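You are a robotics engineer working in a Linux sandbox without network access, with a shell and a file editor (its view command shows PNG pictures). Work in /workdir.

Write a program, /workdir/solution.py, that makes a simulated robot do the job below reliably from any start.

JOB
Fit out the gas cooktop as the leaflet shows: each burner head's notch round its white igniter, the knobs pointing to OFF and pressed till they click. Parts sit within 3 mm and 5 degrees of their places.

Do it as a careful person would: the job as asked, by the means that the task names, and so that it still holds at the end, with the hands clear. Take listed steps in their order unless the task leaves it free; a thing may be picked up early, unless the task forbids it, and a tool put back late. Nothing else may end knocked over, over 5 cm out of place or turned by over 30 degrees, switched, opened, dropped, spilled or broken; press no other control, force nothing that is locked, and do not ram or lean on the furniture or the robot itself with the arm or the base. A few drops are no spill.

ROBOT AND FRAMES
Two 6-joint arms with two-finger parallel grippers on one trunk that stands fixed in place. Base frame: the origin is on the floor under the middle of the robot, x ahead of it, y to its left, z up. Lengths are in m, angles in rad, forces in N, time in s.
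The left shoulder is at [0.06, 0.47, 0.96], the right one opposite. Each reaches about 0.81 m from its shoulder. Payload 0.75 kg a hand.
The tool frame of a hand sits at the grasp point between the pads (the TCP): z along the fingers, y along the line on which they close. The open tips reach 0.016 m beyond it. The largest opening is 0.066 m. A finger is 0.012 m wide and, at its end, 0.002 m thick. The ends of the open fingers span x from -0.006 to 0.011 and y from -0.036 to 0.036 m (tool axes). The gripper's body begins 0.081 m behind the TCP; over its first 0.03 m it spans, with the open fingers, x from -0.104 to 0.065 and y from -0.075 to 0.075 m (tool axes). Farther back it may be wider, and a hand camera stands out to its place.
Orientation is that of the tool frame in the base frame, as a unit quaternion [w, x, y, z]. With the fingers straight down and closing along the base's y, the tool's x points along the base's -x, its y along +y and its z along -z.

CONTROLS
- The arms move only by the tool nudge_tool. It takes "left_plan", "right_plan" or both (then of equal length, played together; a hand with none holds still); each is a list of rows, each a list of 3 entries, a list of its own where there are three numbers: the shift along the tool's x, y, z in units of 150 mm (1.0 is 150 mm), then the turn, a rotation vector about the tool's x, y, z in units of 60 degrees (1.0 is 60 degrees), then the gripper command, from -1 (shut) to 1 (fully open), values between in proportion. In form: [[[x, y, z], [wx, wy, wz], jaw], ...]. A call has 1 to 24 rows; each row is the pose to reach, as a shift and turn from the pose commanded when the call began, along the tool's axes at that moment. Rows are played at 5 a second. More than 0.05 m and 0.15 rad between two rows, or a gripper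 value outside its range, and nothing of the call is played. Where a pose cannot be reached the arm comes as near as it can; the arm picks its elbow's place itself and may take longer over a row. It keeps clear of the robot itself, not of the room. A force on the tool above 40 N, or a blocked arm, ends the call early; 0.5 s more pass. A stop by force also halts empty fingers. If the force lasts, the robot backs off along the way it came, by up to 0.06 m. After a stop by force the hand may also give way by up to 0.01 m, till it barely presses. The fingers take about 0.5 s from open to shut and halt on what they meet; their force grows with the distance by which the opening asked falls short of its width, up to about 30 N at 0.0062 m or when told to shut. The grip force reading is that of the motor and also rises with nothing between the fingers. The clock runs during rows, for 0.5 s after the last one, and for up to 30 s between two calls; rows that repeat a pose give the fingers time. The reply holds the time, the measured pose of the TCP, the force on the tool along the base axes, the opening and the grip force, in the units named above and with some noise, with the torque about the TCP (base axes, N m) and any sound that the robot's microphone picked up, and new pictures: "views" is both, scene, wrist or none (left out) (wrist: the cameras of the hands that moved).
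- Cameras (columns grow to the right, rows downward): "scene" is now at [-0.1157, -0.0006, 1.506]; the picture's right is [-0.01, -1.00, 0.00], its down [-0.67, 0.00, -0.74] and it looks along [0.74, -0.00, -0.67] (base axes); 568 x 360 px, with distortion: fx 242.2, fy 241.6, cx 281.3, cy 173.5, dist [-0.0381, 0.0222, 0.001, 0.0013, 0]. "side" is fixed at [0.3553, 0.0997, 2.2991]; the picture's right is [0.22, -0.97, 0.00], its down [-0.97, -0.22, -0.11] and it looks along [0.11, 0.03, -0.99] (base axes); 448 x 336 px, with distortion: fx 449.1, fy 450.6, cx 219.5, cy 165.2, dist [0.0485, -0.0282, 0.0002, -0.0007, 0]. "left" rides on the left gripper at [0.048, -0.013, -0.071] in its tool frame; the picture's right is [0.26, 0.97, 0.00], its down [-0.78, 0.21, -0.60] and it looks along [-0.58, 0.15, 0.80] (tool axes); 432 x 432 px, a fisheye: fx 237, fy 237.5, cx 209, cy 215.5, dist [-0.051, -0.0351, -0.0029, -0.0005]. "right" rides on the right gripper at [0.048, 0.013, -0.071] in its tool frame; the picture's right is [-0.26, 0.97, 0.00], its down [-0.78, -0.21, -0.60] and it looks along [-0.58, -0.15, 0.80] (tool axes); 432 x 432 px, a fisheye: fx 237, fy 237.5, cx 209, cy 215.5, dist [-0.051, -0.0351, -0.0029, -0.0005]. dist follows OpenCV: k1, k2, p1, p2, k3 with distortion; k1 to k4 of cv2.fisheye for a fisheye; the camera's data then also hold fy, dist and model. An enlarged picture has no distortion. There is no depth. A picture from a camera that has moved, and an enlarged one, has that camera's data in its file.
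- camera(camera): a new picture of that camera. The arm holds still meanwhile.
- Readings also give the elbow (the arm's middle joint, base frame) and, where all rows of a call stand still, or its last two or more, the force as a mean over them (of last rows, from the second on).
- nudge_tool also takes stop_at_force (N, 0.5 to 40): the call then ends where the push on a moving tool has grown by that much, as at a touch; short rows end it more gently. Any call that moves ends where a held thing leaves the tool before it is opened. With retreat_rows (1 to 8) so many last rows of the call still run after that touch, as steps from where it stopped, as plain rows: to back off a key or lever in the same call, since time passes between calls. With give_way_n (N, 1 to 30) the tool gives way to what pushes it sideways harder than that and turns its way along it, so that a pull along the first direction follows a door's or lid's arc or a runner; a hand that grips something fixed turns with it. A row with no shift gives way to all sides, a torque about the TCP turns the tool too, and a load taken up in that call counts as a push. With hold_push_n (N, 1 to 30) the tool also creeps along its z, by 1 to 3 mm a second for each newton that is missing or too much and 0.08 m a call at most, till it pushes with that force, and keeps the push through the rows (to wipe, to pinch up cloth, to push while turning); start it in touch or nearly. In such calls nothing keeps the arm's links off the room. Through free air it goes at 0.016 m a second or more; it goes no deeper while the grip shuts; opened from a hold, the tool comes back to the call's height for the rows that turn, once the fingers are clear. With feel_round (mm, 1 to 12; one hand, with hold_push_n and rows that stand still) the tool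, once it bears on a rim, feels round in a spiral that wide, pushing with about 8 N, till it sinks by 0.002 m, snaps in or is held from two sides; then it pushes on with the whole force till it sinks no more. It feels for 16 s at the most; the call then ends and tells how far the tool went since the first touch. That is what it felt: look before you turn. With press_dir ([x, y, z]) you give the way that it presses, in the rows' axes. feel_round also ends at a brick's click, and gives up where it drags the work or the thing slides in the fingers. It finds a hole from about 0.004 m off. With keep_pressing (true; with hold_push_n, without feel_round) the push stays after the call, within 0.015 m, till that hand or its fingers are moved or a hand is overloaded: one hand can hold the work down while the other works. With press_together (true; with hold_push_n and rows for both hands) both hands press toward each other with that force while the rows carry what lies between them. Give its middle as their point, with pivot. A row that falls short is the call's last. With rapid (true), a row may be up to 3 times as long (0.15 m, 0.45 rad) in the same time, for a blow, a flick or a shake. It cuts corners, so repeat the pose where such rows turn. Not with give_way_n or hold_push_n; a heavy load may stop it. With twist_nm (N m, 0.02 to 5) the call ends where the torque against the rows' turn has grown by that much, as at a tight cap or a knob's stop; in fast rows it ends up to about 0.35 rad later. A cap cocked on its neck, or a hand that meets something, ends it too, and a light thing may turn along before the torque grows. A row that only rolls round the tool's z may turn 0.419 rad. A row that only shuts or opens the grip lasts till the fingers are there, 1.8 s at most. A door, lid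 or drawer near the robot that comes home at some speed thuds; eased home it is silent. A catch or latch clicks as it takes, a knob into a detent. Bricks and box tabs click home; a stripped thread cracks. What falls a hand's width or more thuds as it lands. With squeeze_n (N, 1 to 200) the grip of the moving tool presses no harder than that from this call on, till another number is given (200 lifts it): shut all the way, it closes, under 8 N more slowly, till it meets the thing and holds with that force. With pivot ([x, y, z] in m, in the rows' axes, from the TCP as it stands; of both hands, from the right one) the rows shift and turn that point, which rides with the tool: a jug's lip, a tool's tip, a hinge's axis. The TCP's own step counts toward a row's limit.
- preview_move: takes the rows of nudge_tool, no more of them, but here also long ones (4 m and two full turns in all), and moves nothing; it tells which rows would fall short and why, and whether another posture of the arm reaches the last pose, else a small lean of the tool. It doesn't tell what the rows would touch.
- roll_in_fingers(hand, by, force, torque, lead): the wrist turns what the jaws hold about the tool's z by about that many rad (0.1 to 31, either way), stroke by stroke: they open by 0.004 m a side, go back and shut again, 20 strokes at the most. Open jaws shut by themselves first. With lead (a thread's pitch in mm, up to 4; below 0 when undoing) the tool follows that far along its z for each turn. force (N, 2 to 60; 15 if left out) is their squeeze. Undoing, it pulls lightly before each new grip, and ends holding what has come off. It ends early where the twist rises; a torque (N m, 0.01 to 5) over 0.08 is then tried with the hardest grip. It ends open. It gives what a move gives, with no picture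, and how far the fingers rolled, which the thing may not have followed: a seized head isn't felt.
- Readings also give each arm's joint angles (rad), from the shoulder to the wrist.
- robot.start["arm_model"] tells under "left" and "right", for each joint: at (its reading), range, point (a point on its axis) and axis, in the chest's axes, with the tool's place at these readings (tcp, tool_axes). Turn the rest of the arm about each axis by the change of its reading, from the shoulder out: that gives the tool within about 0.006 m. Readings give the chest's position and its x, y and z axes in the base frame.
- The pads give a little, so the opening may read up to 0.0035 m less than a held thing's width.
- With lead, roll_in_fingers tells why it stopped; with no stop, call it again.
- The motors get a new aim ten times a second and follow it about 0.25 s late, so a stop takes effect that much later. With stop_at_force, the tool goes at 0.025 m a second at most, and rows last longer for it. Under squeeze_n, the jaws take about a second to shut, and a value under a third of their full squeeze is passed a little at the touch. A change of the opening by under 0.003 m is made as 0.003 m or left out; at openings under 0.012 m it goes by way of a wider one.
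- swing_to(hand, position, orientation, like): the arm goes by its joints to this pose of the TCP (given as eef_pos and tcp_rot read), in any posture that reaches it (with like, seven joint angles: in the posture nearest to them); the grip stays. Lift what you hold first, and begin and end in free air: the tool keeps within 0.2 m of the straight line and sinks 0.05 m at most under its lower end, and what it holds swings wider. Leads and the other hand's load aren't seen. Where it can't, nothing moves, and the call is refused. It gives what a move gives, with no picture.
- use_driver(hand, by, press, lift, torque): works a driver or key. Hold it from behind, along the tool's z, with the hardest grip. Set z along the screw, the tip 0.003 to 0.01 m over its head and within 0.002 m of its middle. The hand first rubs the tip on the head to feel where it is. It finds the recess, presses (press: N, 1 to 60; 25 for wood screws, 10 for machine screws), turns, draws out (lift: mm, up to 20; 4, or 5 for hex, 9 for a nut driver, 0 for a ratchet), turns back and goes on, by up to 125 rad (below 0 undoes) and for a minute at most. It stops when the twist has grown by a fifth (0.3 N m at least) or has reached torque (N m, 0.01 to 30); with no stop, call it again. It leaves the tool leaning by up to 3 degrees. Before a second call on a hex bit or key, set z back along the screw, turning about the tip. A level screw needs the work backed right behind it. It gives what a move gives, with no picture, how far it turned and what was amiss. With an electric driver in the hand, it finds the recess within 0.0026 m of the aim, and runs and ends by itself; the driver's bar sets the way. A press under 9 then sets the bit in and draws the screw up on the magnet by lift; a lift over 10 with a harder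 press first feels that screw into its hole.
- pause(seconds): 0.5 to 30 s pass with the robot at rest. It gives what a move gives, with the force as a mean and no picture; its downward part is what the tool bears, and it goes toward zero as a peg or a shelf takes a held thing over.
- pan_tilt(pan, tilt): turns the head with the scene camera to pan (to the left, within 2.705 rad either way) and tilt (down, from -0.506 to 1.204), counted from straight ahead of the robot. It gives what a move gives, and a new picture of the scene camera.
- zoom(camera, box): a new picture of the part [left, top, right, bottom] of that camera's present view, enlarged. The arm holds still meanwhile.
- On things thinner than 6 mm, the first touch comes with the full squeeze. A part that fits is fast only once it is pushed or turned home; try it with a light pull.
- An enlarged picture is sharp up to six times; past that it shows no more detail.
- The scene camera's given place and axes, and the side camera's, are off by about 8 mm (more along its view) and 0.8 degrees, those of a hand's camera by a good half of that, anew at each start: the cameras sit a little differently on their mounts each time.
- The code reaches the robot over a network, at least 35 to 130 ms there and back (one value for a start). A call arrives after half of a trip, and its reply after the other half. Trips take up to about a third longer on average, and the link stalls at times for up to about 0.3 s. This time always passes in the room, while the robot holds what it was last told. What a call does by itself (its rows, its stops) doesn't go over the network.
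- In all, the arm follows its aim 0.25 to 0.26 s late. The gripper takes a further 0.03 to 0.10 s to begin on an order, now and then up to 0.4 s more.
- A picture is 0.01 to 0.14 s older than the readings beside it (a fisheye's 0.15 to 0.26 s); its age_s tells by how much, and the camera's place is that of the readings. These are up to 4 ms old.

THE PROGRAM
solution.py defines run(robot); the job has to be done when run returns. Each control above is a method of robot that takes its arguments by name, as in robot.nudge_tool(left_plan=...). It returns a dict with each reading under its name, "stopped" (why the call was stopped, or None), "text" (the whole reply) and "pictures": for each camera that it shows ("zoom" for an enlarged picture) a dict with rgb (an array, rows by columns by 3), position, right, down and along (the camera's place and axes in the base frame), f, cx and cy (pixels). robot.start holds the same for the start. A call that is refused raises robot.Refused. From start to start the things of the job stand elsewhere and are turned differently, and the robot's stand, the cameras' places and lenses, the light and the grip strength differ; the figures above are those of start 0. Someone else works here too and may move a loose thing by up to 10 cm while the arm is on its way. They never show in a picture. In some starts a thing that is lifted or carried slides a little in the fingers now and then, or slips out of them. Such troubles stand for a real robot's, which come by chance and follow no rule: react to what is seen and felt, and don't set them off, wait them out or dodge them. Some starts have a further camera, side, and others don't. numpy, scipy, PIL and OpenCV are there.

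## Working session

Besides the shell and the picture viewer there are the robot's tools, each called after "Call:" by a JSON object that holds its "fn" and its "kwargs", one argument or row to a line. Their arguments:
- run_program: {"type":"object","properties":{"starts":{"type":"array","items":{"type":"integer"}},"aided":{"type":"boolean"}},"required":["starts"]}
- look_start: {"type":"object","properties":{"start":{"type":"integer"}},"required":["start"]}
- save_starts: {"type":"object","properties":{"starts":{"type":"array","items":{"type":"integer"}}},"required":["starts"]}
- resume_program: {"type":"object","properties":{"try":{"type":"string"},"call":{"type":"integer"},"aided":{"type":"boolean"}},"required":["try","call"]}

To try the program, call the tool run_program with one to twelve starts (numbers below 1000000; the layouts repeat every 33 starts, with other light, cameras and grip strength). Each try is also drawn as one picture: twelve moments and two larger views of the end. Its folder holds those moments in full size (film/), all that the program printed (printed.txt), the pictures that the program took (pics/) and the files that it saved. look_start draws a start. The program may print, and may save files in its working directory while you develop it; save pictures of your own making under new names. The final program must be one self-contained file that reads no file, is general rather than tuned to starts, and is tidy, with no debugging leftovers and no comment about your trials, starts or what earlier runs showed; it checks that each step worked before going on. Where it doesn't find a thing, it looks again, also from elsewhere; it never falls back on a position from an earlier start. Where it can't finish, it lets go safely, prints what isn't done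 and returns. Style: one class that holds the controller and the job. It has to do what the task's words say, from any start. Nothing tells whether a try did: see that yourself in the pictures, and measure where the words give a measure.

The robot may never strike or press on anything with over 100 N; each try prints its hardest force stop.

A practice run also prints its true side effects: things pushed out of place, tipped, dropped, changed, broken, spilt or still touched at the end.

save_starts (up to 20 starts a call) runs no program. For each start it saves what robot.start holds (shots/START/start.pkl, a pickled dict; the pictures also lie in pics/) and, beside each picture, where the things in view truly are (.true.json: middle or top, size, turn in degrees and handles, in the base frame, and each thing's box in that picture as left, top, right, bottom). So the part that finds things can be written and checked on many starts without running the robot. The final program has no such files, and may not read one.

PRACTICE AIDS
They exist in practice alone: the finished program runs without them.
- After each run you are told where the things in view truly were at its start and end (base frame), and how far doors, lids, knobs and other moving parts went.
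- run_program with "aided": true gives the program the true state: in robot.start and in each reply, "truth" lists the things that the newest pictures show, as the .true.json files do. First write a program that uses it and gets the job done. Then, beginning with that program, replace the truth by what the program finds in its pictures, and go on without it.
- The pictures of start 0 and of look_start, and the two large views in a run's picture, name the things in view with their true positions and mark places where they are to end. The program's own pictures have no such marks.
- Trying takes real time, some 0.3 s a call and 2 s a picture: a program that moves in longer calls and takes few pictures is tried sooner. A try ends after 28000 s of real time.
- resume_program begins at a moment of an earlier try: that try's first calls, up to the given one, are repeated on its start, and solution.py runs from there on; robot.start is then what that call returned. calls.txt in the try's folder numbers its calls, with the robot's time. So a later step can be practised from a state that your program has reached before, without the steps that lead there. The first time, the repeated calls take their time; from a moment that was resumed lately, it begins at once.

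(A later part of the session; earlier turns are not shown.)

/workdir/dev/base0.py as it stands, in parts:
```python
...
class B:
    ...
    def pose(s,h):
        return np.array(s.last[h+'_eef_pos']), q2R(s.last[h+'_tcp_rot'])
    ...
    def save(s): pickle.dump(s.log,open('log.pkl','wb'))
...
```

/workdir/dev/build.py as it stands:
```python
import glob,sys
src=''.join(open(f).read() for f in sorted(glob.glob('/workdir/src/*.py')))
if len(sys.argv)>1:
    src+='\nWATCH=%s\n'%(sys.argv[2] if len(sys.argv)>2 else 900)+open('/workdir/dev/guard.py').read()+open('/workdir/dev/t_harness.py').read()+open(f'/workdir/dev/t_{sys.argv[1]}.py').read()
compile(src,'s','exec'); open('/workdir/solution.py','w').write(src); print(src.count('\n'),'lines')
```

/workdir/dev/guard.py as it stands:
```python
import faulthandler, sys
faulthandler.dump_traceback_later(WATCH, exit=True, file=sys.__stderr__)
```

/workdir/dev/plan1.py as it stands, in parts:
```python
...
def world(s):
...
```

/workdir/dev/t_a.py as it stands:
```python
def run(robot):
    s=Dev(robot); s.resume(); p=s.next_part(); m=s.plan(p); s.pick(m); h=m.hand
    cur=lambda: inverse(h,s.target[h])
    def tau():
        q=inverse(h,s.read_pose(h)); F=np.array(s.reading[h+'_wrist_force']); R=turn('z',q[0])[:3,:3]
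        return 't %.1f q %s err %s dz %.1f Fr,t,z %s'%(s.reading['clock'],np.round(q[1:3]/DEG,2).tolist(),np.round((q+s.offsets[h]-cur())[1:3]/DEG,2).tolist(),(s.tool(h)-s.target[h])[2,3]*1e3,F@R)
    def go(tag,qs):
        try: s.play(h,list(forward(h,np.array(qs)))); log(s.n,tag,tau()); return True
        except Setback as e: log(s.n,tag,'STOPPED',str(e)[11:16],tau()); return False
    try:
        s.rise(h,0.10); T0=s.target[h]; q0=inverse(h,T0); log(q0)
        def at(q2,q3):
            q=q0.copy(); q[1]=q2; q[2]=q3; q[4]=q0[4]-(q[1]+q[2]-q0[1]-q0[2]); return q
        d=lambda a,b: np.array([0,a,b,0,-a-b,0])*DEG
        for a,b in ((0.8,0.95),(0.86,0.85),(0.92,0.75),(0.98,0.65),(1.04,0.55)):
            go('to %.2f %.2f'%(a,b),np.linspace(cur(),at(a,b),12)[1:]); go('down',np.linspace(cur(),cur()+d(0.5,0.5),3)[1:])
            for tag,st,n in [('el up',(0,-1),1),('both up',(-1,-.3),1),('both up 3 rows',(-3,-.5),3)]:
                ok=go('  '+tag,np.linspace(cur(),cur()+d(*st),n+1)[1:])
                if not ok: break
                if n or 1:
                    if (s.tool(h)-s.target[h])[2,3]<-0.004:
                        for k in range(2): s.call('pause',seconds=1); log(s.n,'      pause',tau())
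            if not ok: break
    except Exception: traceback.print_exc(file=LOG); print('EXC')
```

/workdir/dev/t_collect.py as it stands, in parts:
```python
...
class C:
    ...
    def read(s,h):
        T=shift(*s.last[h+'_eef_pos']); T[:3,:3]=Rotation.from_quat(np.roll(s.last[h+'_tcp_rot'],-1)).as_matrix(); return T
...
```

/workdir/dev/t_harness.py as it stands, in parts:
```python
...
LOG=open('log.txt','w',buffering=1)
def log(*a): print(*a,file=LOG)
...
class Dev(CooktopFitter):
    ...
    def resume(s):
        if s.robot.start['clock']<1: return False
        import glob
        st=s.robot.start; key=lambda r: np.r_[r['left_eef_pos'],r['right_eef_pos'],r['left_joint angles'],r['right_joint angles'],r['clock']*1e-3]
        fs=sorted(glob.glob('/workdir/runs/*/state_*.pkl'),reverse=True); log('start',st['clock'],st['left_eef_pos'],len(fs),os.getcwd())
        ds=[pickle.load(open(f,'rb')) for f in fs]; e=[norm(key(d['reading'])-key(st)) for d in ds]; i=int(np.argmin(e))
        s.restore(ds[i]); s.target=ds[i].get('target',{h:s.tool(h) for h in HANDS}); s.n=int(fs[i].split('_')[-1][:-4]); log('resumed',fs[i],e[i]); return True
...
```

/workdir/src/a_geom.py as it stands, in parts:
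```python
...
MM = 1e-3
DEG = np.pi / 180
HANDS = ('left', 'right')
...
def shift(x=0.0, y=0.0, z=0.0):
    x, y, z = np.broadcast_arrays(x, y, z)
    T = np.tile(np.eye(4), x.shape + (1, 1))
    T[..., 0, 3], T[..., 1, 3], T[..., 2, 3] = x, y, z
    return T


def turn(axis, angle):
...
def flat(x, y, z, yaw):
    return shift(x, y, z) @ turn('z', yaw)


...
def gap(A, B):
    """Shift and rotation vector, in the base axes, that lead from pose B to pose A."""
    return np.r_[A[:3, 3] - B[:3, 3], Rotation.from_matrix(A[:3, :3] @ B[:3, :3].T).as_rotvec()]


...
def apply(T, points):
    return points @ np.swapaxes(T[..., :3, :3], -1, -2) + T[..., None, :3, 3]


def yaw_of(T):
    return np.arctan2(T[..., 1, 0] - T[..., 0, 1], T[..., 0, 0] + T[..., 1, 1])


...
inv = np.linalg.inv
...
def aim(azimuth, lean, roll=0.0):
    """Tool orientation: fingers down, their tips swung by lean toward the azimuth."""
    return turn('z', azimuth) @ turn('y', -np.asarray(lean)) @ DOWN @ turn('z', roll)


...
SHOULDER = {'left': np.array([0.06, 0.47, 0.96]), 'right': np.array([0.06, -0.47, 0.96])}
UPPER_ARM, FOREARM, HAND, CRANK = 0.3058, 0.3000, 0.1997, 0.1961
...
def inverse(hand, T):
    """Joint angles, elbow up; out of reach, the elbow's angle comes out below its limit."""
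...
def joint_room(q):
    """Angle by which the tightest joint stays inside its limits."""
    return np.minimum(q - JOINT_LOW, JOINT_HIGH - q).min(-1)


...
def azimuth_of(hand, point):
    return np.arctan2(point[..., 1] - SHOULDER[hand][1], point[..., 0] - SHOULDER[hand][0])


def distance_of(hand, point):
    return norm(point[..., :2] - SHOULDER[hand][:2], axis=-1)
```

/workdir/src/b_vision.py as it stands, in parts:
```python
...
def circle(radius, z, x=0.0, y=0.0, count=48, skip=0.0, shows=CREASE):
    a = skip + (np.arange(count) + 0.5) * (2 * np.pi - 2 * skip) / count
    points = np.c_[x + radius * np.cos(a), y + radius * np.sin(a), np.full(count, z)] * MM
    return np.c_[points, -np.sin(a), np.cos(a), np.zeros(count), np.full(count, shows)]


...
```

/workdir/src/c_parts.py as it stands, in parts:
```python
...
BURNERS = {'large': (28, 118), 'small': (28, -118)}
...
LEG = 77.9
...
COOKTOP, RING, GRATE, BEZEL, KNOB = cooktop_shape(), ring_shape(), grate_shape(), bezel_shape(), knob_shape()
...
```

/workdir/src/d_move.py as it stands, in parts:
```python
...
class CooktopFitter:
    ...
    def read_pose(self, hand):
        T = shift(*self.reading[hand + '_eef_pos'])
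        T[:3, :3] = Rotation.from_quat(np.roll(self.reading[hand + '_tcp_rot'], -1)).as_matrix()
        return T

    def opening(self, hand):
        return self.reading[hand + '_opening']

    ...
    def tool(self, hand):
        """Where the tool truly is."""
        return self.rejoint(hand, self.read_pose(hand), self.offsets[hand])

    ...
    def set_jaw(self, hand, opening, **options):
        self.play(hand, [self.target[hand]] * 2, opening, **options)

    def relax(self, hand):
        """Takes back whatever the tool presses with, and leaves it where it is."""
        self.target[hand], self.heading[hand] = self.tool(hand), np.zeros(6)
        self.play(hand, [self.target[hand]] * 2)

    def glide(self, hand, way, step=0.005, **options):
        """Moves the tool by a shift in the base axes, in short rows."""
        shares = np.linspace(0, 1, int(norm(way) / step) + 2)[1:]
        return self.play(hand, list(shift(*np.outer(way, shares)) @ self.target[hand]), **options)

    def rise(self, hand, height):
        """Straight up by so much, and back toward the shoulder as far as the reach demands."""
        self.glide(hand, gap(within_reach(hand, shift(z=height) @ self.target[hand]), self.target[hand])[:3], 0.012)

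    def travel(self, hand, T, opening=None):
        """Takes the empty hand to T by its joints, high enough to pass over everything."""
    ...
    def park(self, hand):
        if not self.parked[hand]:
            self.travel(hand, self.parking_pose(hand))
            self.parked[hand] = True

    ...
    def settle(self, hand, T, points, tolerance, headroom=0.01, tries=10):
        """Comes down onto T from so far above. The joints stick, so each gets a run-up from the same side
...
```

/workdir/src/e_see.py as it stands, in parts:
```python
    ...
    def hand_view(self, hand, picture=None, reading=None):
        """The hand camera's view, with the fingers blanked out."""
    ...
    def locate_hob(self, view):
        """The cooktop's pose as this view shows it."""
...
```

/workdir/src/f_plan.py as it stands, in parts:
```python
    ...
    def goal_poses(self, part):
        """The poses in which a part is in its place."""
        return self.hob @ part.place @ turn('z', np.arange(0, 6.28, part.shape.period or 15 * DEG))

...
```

Call:
{"fn": "resume_program", "kwargs": {
  "try": "028_start0",
  "call": 194
}}

```text
start 0: the program ran to its end; ended at 366 s after 26 calls; force stops 1, the hardest at 40 N; side effects: hob grate small is still touched; hob grate small does not stay where it was left; picture: runs/031_start0/film.png
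truly, at the start (base frame, m): gas cooktop middle [0.57, 0.16, 0.777], turned -90.0 degrees; drip ring middle [0.449, 0.623, 0.747], turned -31.0 degrees; large burner head middle [0.376, -0.051, 0.752], turned 12.0 degrees; large burner cap middle [0.372, 0.239, 0.747], turned -180.0 degrees; burner grate middle [0.647, 0.569, 0.765], turned -84.0 degrees; knob bezel middle [0.368, 0.464, 0.744], turned -73.0 degrees; drip ring middle [0.436, -0.292, 0.747], turned 1.0 degrees; small burner head middle [0.372, 0.353, 0.752], turned 156.0 degrees; small burner cap middle [0.372, 0.059, 0.747], turned -93.0 degrees; burner grate middle [0.66, -0.257, 0.765], turned 43.0 degrees; knob bezel middle [0.462, -0.168, 0.744], turned -98.0 degrees; control knob middle [0.46, 0.458, 0.752], turned -98.0 degrees; control knob middle [0.366, 0.156, 0.752], turned 108.0 degrees
truly, at the end (base frame, m): gas cooktop middle [0.57, 0.16, 0.777], turned -90.0 degrees; drip ring middle [0.599, 0.277, 0.793], turned -105.0 degrees; large burner head middle [0.598, 0.278, 0.804], turned -90.0 degrees; large burner cap middle [0.597, 0.278, 0.817], turned 91.0 degrees; burner grate middle [0.647, 0.569, 0.765], turned -84.0 degrees; knob bezel middle [0.368, 0.464, 0.744], turned -73.0 degrees; drip ring middle [0.599, 0.043, 0.793], turned 110.0 degrees; small burner head middle [0.599, 0.042, 0.804], turned -91.0 degrees; small burner cap middle [0.599, 0.042, 0.817], turned -137.0 degrees; burner grate middle [0.708, -0.239, 0.873], turned 46.0 degrees; knob bezel middle [0.462, -0.168, 0.744], turned -98.0 degrees; control knob middle [0.46, 0.458, 0.752], turned -98.0 degrees; control knob middle [0.366, 0.156, 0.752], turned 108.0 degrees
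```

```bash
cd /workdir; grep -v "TEXT\|STOP stop" runs/031_start0/log.txt | cut -c1-170 | tail -n +9
```

```text
202    miss [-0.9 -0.4 -0.4] F [-1.1, 0.8, 3.7]
[ 0.2  0.6  1.2  0.3  0.9 -0.6]
206 to 0.80 0.95 t 348.8 q [46.16, 53.81] err [0.24, -0.58] dz 0.0 Fr,t,z [-21.   -0.4  -5.7]
207 down t 349.8 q [46.66, 54.15] err [0.23, -0.74] dz 1.2 Fr,t,z [ 0.2 -0.4 -0.8]
208   el up t 350.6 q [46.69, 53.44] err [0.27, -0.44] dz -1.3 Fr,t,z [-17.9   0.9  -5.7]
209   both up t 351.3 q [45.34, 53.5] err [-0.08, -0.08] dz 1.0 Fr,t,z [10.4  0.9 -9.6]
210   both up 3 rows t 352.5 q [42.69, 52.9] err [0.26, -0.18] dz -2.3 Fr,t,z [  3.8  -0.5 -11.6]
211 to 0.86 0.85 t 355.3 q [49.05, 48.88] err [-0.31, 0.22] dz 1.9 Fr,t,z [-19.    0.5  -3.9]
212 down t 356.3 q [49.59, 49.55] err [-0.27, 0.4] dz 0.8 Fr,t,z [0.7 0.2 0. ]
213   el up t 357.0 q [49.63, 49.02] err [-0.23, 0.86] dz -2.6 Fr,t,z [-18.9  -0.9  -6.4]
214   both up t 357.8 q [48.79, 48.31] err [-0.07, 0.46] dz -2.5 Fr,t,z [  6.3   0.5 -10.8]
215   both up 3 rows t 359.0 q [45.29, 48.34] err [-0.57, 0.98] dz 0.2 Fr,t,z [  4.2  -0.  -10.3]
216 to 0.92 0.75 t 361.7 q [52.66, 42.81] err [-0.14, -0.12] dz 1.9 Fr,t,z [-22.9  -0.   -5.4]
217 down t 362.7 q [53.16, 43.5] err [-0.14, 0.08] dz 0.9 Fr,t,z [ 1.3  0.4 -1.6]
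218   el up t 363.6 q [53.16, 43.04] err [-0.14, 0.62] dz -2.4 Fr,t,z [-21.2  -0.2  -6.6]
219   both up t 364.5 q [53.16, 40.71] err [0.86, -1.42] dz -2.1 Fr,t,z [  9.7   0.9 -11.3]
220   both up 3 rows STOPPED row 3 t 365.6 q [52.5, 40.7] err [0.0, -0.0] dz 0.0 Fr,t,z [-3.3 -0.9 -1.5]
```

```bash
cd /workdir; python3 - <<'E'
s=open('dev/t_a.py').read()
s=s.replace("def at(q2,q3):","def at(q2,q3,p):").replace("q0[1]-q0[2]); return q","q0[1]-q0[2])-p*DEG; return q")
s=s.replace("for a,b in ((0.8,0.95),(0.86,0.85),(0.92,0.75),(0.98,0.65),(1.04,0.55)):","for a,b,c in ((0.6,0.7,0),(0.68,0.5,0),(0.8,1.05,15),(0.86,1.05,15),(0.9,1.0,20),(0.95,0.95,20)):").replace("at(a,b)","at(a,b,c)").replace("np.linspace(cur(),at(a,b,c),12)","np.linspace(cur(),at(a,b,c),23)")
open('dev/t_a.py','w').write(s)
E
python3 dev/build.py a 900
```

```text
1360 lines
```

Call:
{"fn": "resume_program", "kwargs": {
  "try": "028_start0",
  "call": 194
}}

```text
start 0: the program ran to its end; ended at 397 s after 41 calls; force stops 1, the hardest at 40 N; side effects: hob grate small is still touched; hob grate small does not stay where it was left; picture: runs/032_start0/film.png
truly, at the start (base frame, m): gas cooktop middle [0.57, 0.16, 0.777], turned -90.0 degrees; drip ring middle [0.449, 0.623, 0.747], turned -31.0 degrees; large burner head middle [0.376, -0.051, 0.752], turned 12.0 degrees; large burner cap middle [0.372, 0.239, 0.747], turned -180.0 degrees; burner grate middle [0.647, 0.569, 0.765], turned -84.0 degrees; knob bezel middle [0.368, 0.464, 0.744], turned -73.0 degrees; drip ring middle [0.436, -0.292, 0.747], turned 1.0 degrees; small burner head middle [0.372, 0.353, 0.752], turned 156.0 degrees; small burner cap middle [0.372, 0.059, 0.747], turned -93.0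 degrees; burner grate middle [0.66, -0.257, 0.765], turned 43.0 degrees; knob bezel middle [0.462, -0.168, 0.744], turned -98.0 degrees; control knob middle [0.46, 0.458, 0.752], turned -98.0 degrees; control knob middle [0.366, 0.156, 0.752], turned 108.0 degrees
truly, at the end (base frame, m): gas cooktop middle [0.57, 0.16, 0.777], turned -90.0 degrees; drip ring middle [0.599, 0.277, 0.793], turned -105.0 degrees; large burner head middle [0.598, 0.278, 0.804], turned -90.0 degrees; large burner cap middle [0.597, 0.278, 0.817], turned 91.0 degrees; burner grate middle [0.647, 0.569, 0.765], turned -84.0 degrees; knob bezel middle [0.368, 0.464, 0.744], turned -73.0 degrees; drip ring middle [0.599, 0.043, 0.793], turned 110.0 degrees; small burner head middle [0.599, 0.042, 0.804], turned -91.0 degrees; small burner cap middle [0.599, 0.042, 0.817], turned -137.0 degrees; burner grate middle [0.76, -0.257, 0.839], turned 36.0 degrees; knob bezel middle [0.462, -0.168, 0.744], turned -98.0 degrees; control knob middle [0.46, 0.458, 0.752], turned -98.0 degrees; control knob middle [0.366, 0.156, 0.752], turned 108.0 degrees
```

```bash
cd /workdir; grep -v "TEXT\|STOP stop" runs/032_start0/log.txt | cut -c1-170 | tail -n +8
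```

```text
201    miss [-0.3  0.5 -1.4] F [-2.6, 0.4, 3.9]
[ 0.2  0.6  1.2  0.3  0.9 -0.7]
205 to 0.60 0.70 t 348.9 q [34.21, 40.36] err [-0.25, 0.3] dz 0.1 Fr,t,z [  1.4   0.2 -10. ]
206 down t 349.8 q [34.65, 41.03] err [-0.31, 0.47] dz 0.1 Fr,t,z [-4.6  0.  -3.4]
207   el up t 350.6 q [34.66, 39.96] err [-0.3, 0.4] dz 0.2 Fr,t,z [-19.9   0.3 -12.2]
208   both up t 351.4 q [34.27, 38.87] err [0.3, -0.39] dz -1.9 Fr,t,z [ 5.5  0.8 -8.8]
209   both up 3 rows t 352.6 q [31.32, 38.06] err [0.35, -0.7] dz -0.3 Fr,t,z [14.8  0.4 -2.7]
210 to 0.68 0.50 t 357.5 q [38.89, 28.66] err [-0.16, 0.05] dz 0.8 Fr,t,z [-22.2   0.8 -14. ]
211 down t 358.5 q [40.15, 28.63] err [0.6, -0.47] dz -4.4 Fr,t,z [-20.1   0.1 -13.9]
212   el up t 359.3 q [40.12, 27.91] err [0.57, -0.19] dz -5.3 Fr,t,z [-14.    0.9 -11.7]
213       pause t 360.8 q [40.18, 27.74] err [0.63, -0.36] dz -5.0 Fr,t,z [-13.2   0.8 -11.8]
214       pause t 362.5 q [39.99, 28.1] err [0.44, -0.0] dz -4.8 Fr,t,z [-12.4   0.4 -11.7]
215   both up t 363.4 q [38.63, 27.35] err [0.08, -0.46] dz 1.4 Fr,t,z [24.1  0.3  3. ]
216   both up 3 rows t 364.6 q [35.87, 26.61] err [0.32, -0.69] dz -0.1 Fr,t,z [ 3.3  0.1 -9.9]
217 to 0.80 1.05 t 369.5 q [45.58, 60.48] err [-0.34, 0.36] dz 1.3 Fr,t,z [ 0.5 -0.3  0. ]
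218 down t 370.5 q [46.32, 60.8] err [-0.1, 0.19] dz -0.2 Fr,t,z [-0.7  0.3 -0.1]
219   el up t 371.3 q [46.29, 60.05] err [-0.13, 0.44] dz -0.8 Fr,t,z [-18.1   0.8  -4.4]
220   both up t 372.1 q [45.68, 59.46] err [0.25, 0.14] dz -3.8 Fr,t,z [  4.1  -0.3 -12.5]
221   both up 3 rows t 373.3 q [42.45, 58.76] err [0.02, -0.05] dz 0.2 Fr,t,z [  5.2  -0.2 -10.1]
222 to 0.86 1.05 t 378.3 q [49.31, 60.43] err [-0.05, 0.31] dz -1.0 Fr,t,z [-3.9  1.  -1.3]
223 down t 379.3 q [49.72, 60.35] err [-0.14, -0.27] dz 2.3 Fr,t,z [ 1.  -1.1 -0.4]
224   el up t 380.2 q [49.9, 59.4] err [0.04, -0.21] dz 0.5 Fr,t,z [-19.8  -0.2  -3. ]
225   both up t 381.0 q [49.44, 59.18] err [0.57, -0.13] dz -5.9 Fr,t,z [  4.   -0.2 -12.8]
226       pause t 382.5 q [49.21, 58.92] err [0.35, -0.4] dz -2.2 Fr,t,z [  6.   -0.8 -12.6]
227       pause t 384.1 q [49.15, 58.9] err [0.29, -0.42] dz -1.2 Fr,t,z [  6.1  -1.  -11.8]
228   both up 3 rows t 385.2 q [46.14, 58.69] err [0.28, -0.12] dz -2.9 Fr,t,z [  3.4   0.4 -12.5]
229 to 0.90 1.00 t 390.3 q [51.48, 57.47] err [-0.18, 0.22] dz 0.6 Fr,t,z [-13.9   0.5  -1.4]
230 down t 391.3 q [52.1, 57.97] err [-0.06, 0.22] dz -0.8 Fr,t,z [-4.6 -0.6 -0.9]
231   el up t 392.1 q [52.1, 56.7] err [-0.06, -0.05] dz 0.6 Fr,t,z [-18.1   1.4  -1.5]
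232   both up t 392.9 q [52.19, 56.33] err [1.03, -0.12] dz -11.8 Fr,t,z [ 12.   -0.1 -15.4]
233       pause t 394.4 q [52.07, 56.26] err [0.91, -0.19] dz -10.3 Fr,t,z [ 10.2   0.5 -15.8]
234       pause t 396.0 q [51.99, 56.26] err [0.84, -0.19] dz -9.3 Fr,t,z [ 11.7  -0.2 -15.2]
235   both up 3 rows STOPPED row 3 t 397.4 q [51.98, 55.84] err [-0.0, -0.0] dz 0.0 Fr,t,z [-0.4 -1.  -1.1]
```

```bash
cd /workdir
cat dev/plan1.py; cat dev/lay2.py | head -40
```

```text
import sys,glob,json,time,pickle
for f in sorted(glob.glob('/workdir/src/*.py')): src=globals().get('src','')+open(f).read()
exec(src)
np.set_printoptions(precision=2, suppress=True, linewidth=200)
def world(s):
    st=pickle.load(open(f'/workdir/shots/{s}/start.pkl','rb')); th={}
    for f in glob.glob(f'/workdir/shots/{s}/pics/*.true.json'):
        for t in json.load(open(f))['things']: th[(t['name'],tuple(t['centre']))]=t
    th=list(th.values()); c=CooktopFitter(Record(start=st))
    h=[t for t in th if t['name']=='gas cooktop'][0]; c.hob=flat(*h['centre'][:2],TABLE+PLATE*MM,(h['yaw']+90)*DEG)
    for p in c.parts:
        m=[t for t in th if p.shape.name in t['name'] and not (p.shape.name=='knob' and 'bezel' in t['name'])]
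        if not m: return None
        t=m[0]; th.remove(t); p.pose=flat(*t['centre'][:2],TABLE,(t['yaw']+{'head':-90,'knob':90}.get(p.shape.name[-4:],0))*DEG)
    c.pair_up(); c.leaflet=flat(*c.hob[:3,3],0)
    return c
def lean(T): return np.arccos(-T[2,2])/DEG
if __name__=='__main__':
  for s in map(int,sys.argv[1:]):
    c=world(s)
    if c is None: print(s,'incomplete'); continue
    out=[]; t0=time.time()
    for i in range(12):
        txt=''; p=c.next_part()
        for leg in range(3):
            b=c.plan(p)
            if np.isinf(b.cost): txt+='X'; b.target=c.goal_poses(p)[0]; b.final=True
            else: txt+='%s%.0f/%.0f'%(b.hand[0].upper(),lean(b.hold),b.cost)+('' if b.final else '^>' if b.target[2,3]>0.76 else '>')
            p.pose=b.target
            if b.final: break
        p.fitted=True; p.pose=inv(c.hob)@b.target
        out.append(txt)
    print(s,c.hob[:2,3],round(yaw_of(c.hob)/DEG),' '.join(out),'%.0fs'%(time.time()-t0),flush=True)
import sys; sys.argv=sys.argv[:1]
exec(open('/workdir/dev/plan1.py').read().split("if __name__")[0])
import PIL.Image as I
K=330
def px(p): return (int((0.85-p[1])*K),int((0.95-p[0])*K))
ims=[]
for s in range(20):
    c=world(s); im=np.full((int(0.75*K),int(1.4*K),3),255,np.uint8)
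    if c is not None:
        for h,col in zip(HANDS,((255,0,0),(0,0,255))):
            for r in (0.6,0.72,0.76): cv2.circle(im,px(SHOULDER[h]),int(r*K),col,1)
        for sh,T in [(COOKTOP,c.hob)]+[(p.shape,p.pose) for p in c.parts]:
            for q in apply(T,sh.edges[:,:3]): cv2.circle(im,px(q),0,(0,0,0),-1)
        for (x,y),r in zip(BURNERS.values(),(9,6)): cv2.circle(im,px(apply(c.hob,np.array([[x,y,0]])*MM)[0]),r,(0,150,0),2)
        d=[[round(float(distance_of(h,c.goal_poses(i)[0][:3,3])),3) for h in HANDS] for i in (0,1,8,9)]
        print(s,c.hob[:2,3],round(yaw_of(c.hob)/DEG),d, 'parts min dist max',max(min(distance_of(h,p.pose[:3,3]) for h in HANDS) for p in c.parts).round(3))
    cv2.putText(im,str(s),(5,20),0,0.7,(0,0,0),2); ims.append(im)
I.fromarray(np.vstack([np.hstack(ims[i:i+4]) for i in range(0,20,4)])).save('/workdir/pics/m.png')
```

```bash
cd /workdir; cat > dev/lay3.py <<'E'
import sys; sys.argv=sys.argv[:1]
exec(open('/workdir/dev/plan1.py').read().split("if __name__")[0])
import PIL.Image as I
K=300
def px(p): return (int((0.85-p[1])*K),int((0.95-p[0])*K))
ims=[]
def index(q,D):
    up,fo=UPPER_ARM*np.sin(q[...,1]+CRANK),FOREARM*np.sin(q[...,1]+q[...,2]); return up,fo
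for s in range(20):
    c=world(s); im=np.full((int(0.72*K),int(1.33*K),3),255,np.uint8)
    if c is not None:
        for h,col in zip(HANDS,((255,0,0),(0,0,255))):
            for r in (0.6,0.72): cv2.circle(im,px(SHOULDER[h]),int(r*K),col,1)
        for sh,T in [(COOKTOP,c.hob)]+[(p.shape,p.pose) for p in c.parts]:
            for q in apply(T,sh.edges[:,:3]): cv2.circle(im,px(q),0,(0,0,0),-1)
        for (x,y),r in zip(BURNERS.values(),(9,6)): cv2.circle(im,px(apply(c.hob,np.array([[x,y,0]])*MM)[0]),r,(0,150,0),2)
        def best(poses):
            out=[]
            for h in HANDS:
                T=poses[:,None]@GRATE.holds; q=inverse(h,T); up,fo=index(q,0); wr=T[...,:3,3]-HAND*T[...,:3,2]
                o=distance_of(h,T[...,:3,3])-distance_of(h,wr); ix=2.224*up+1.3675*fo+0.36*o+0.5*distance_of(h,poses[0][:3,3])
                out.append(np.where(joint_room(q)>0,ix,9).min())
            return '%.2f/%.2f'%tuple(out)
        d=['%.0f/%.0f'%tuple(distance_of(h,c.goal_poses(c.parts[i])[0][:3,3])*1e3 for h in HANDS) for i in (0,1,8,9)]
        print(s,c.hob[:2,3],round(yaw_of(c.hob)/DEG),*d,'| goal idx',best(c.goal_poses(c.parts[6])),best(c.goal_poses(c.parts[7])),'| pick',best(c.parts[6].pose[None]),best(c.parts[7].pose[None]))
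    cv2.putText(im,str(s),(5,20),0,0.7,(0,0,0),2); ims.append(im)
I.fromarray(np.vstack([np.hstack(ims[i:i+4]) for i in range(0,20,4)])).save('/workdir/pics/m.png')
E
timeout 200 python3 dev/lay3.py
```

```text
0 [0.57 0.16] 0 571/921 687/743 488/790 542/714 | goal idx 1.05/9.00 1.38/9.00 | pick 1.17/9.00 9.00/1.23
1 [0.58 0.21] -5 580/975 660/781 475/851 513/771 | goal idx 1.10/9.00 1.28/9.00 | pick 1.09/9.00 9.00/1.37
2 [0.54 0.2 ] 2 521/936 637/753 437/807 492/730 | goal idx 0.93/9.00 1.26/9.00 | pick 1.27/9.00 9.00/1.05
3 [0.58 0.13] -8 609/908 705/714 513/783 558/703 | goal idx 1.15/9.00 1.39/1.44 | pick 1.31/9.00 9.00/1.20
4 [0.58 0.19] -179 636/737 518/922 701/878 664/943 | goal idx 1.26/9.00 0.93/9.00 | pick 9.00/1.33 1.18/9.00
5 [0.65 0.11] -3 665/933 773/762 577/798 626/725 | goal idx 1.26/9.00 9.00/9.00 | pick 1.21/9.00 9.00/1.37
6 [0.55 0.27] 1 518/995 608/804 417/868 461/789 | goal idx 0.97/9.00 1.17/9.00 | pick 1.08/9.00 9.00/1.26
7 [0.58 0.2 ] 3 563/960 675/785 477/826 530/752 | goal idx 1.03/9.00 1.34/9.00 | pick 1.38/9.00 9.00/1.36
8 [0.55 0.19] -1 547/939 653/751 457/811 507/733 | goal idx 0.99/9.00 1.29/9.00 | pick 1.06/9.00 9.00/1.12
9 [0.53 0.26] -3 516/983 597/783 410/862 449/780 | goal idx 0.96/9.00 1.14/9.00 | pick 1.13/9.00 9.00/1.35
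10 [0.57 0.17] -1 570/925 681/743 484/795 536/718 | goal idx 1.04/9.00 1.36/9.00 | pick 1.21/9.00 9.00/1.36
11 [0.58 0.13] 4 581/903 717/740 513/766 574/696 | goal idx 1.09/9.00 1.46/9.00 | pick 1.28/9.00 9.00/1.28
12 [0.59 0.2 ] 2 576/966 683/791 487/833 538/759 | goal idx 1.06/9.00 1.36/9.00 | pick 1.42/9.00 9.00/1.34
13 [0.57 0.15] 0 570/913 689/735 489/782 544/706 | goal idx 1.05/9.00 1.38/9.00 | pick 1.37/9.00 9.00/1.38
14 [0.62 0.21] 0 605/991 699/813 508/859 552/784 | goal idx 1.14/9.00 1.38/9.00 | pick 1.16/9.00 9.00/1.33
15 [0.59 0.2 ] -4 583/968 670/777 482/842 523/763 | goal idx 1.11/9.00 1.31/9.00 | pick 1.19/9.00 9.00/1.40
16 [0.63 0.1 ] -174 739/718 588/870 786/865 735/917 | goal idx 9.00/1.43 1.12/9.00 | pick 9.00/1.35 1.43/9.00
17 [0.62 0.1 ] 0 641/909 765/746 564/772 620/702 | goal idx 1.22/9.00 9.00/9.00 | pick 1.42/9.00 9.00/1.37
18 [0.6  0.12] 0 614/909 736/740 536/774 592/702 | goal idx 1.16/9.00 9.00/9.00 | pick 1.32/9.00 9.00/1.12
19 [0.6  0.18] 2 593/953 706/782 508/818 561/746 | goal idx 1.10/9.00 1.41/9.00 | pick 1.11/9.00 9.00/1.30
```

View /workdir/pics/m.png

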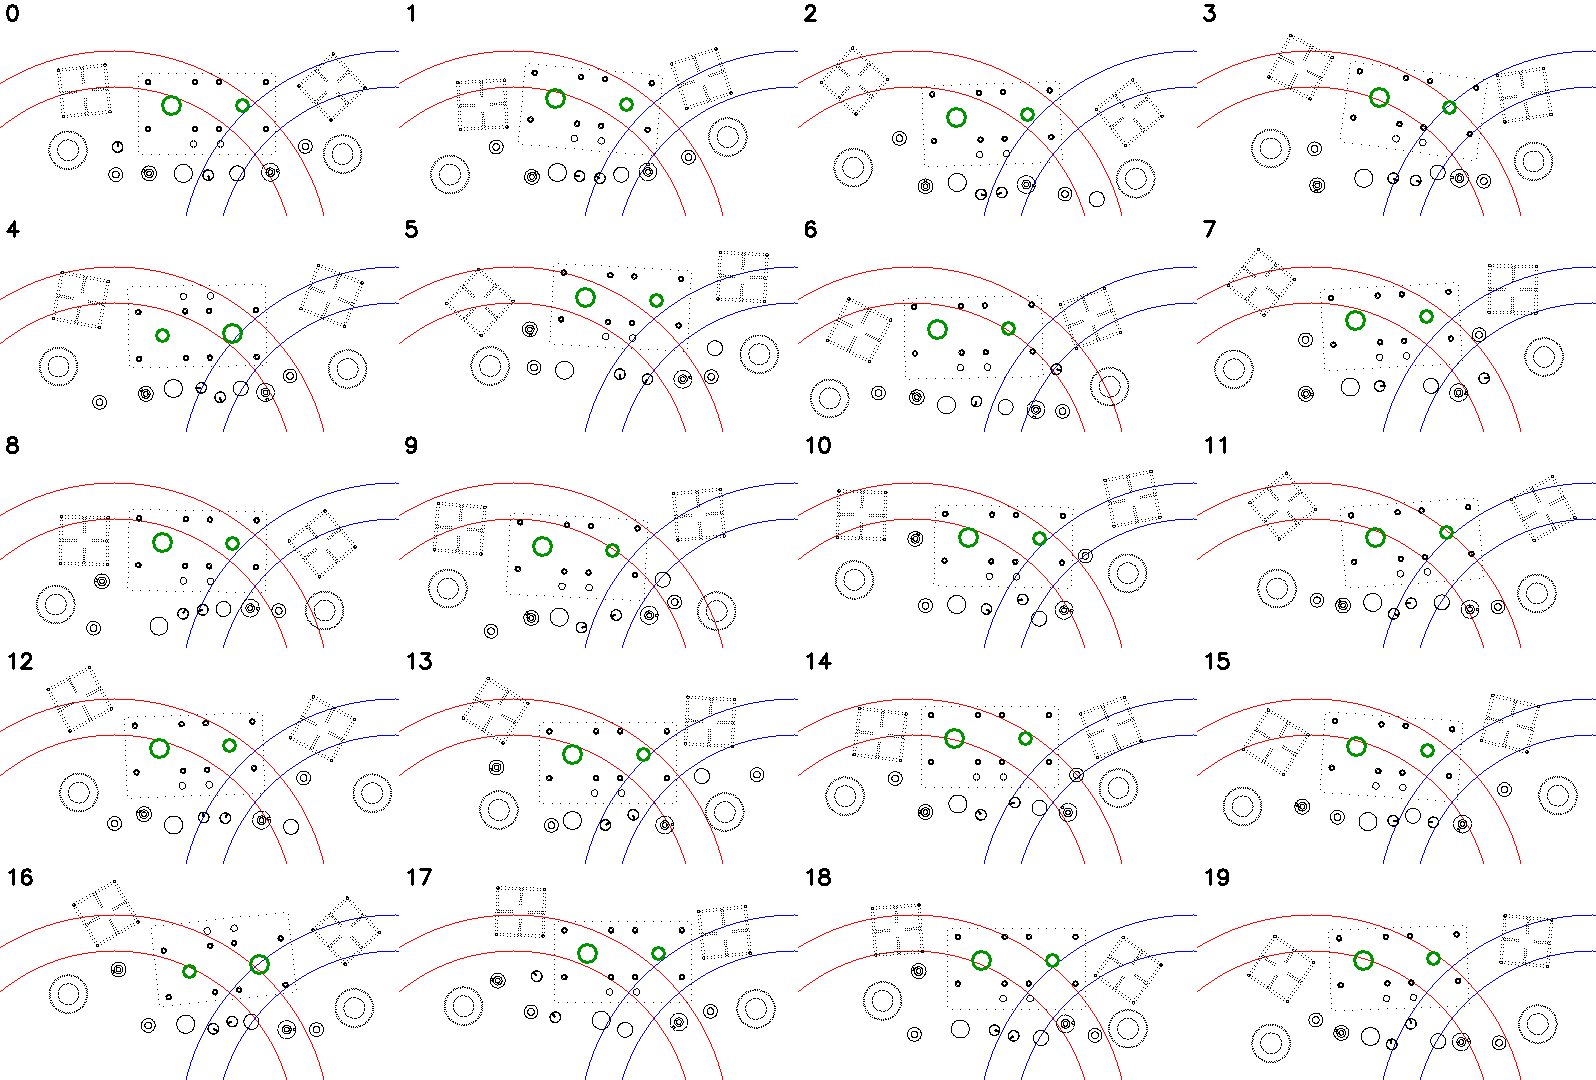

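```bash
cd /workdir
grep MARK runs/028_start3/log.txt | head -3; cat > dev/t_a.py <<'E'
def run(robot):
    s=Dev(robot); s.resume(); h='left'
    def rep(tag):
        q=inverse(h,s.read_pose(h)); F=np.array(s.reading[h+'_wrist_force']); R=turn('z',q[0])[:3,:3]; e=gap(s.tool(h),s.target[h]); t=s.known['hob']
        log(s.n,tag,'q3 %.2f err r,t,z %s rot %s F %s op %.4f hob %s %s'%(q[2],e[:3]@R*1e3,e[3:]@R/DEG,F@R,s.opening(h),t['centre'][:2],t['yaw']))
    try:
      s.park('right')
      for lean,down in ((17,0.012),(25,0.02)):
        pose=lambda: flat(*apply(s.hob,np.array([[28-LEG,-118+LEG,0]])*MM)[0],0)
        P=pose(); az=azimuth_of(h,P[:3,3]); hold=aim(az,lean*DEG)@shift(-0.008,0,-0.016)
        tips=np.array([(0.003,k*0.017,0.016) for k in (1,-1)])
        s.travel(h,shift(z=0.045)@pose()@hold,0.034); s.locate_hob(s.hand_view(h))
        s.settle(h,shift(z=0.012)@pose()@hold,tips,0.0015); rep('above')
        s.glide(h,np.array([0,0,-0.016]),0.004); rep('down')
        s.set_jaw(h,0.0,squeeze_n=200); rep('pinched'); s.hand_view(h)
        r=np.array([np.cos(az),np.sin(az),0])
        s.glide(h,-0.015*r-[0,0,down-0.004],0.003); rep('ramp')
        for k in range(4): s.glide(h,-0.01*r,0.003); rep('pull')
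        s.hand_view(h); s.relax(h); rep('relaxed'); s.set_jaw(h,0.034); s.rise(h,0.045); s.set_jaw(h,0.034)
        s.hob=shift(*(s.tool(h)@inv(hold)@inv(pose()))[:2,3])@s.hob if 0 else flat(*s.known['hob']['centre'][:2],s.hob[2,3],(s.known['hob']['yaw']+90)*DEG)
    except Exception: traceback.print_exc(file=LOG); print('EXC')
E
python3 dev/build.py a 900
```

```text
=== MARK 32 calibrated t 84.2 cpu 33
=== MARK 54 drip ring t 116.4 cpu 34
=== MARK 80 drip ring t 156.9 cpu 34
1357 lines
```

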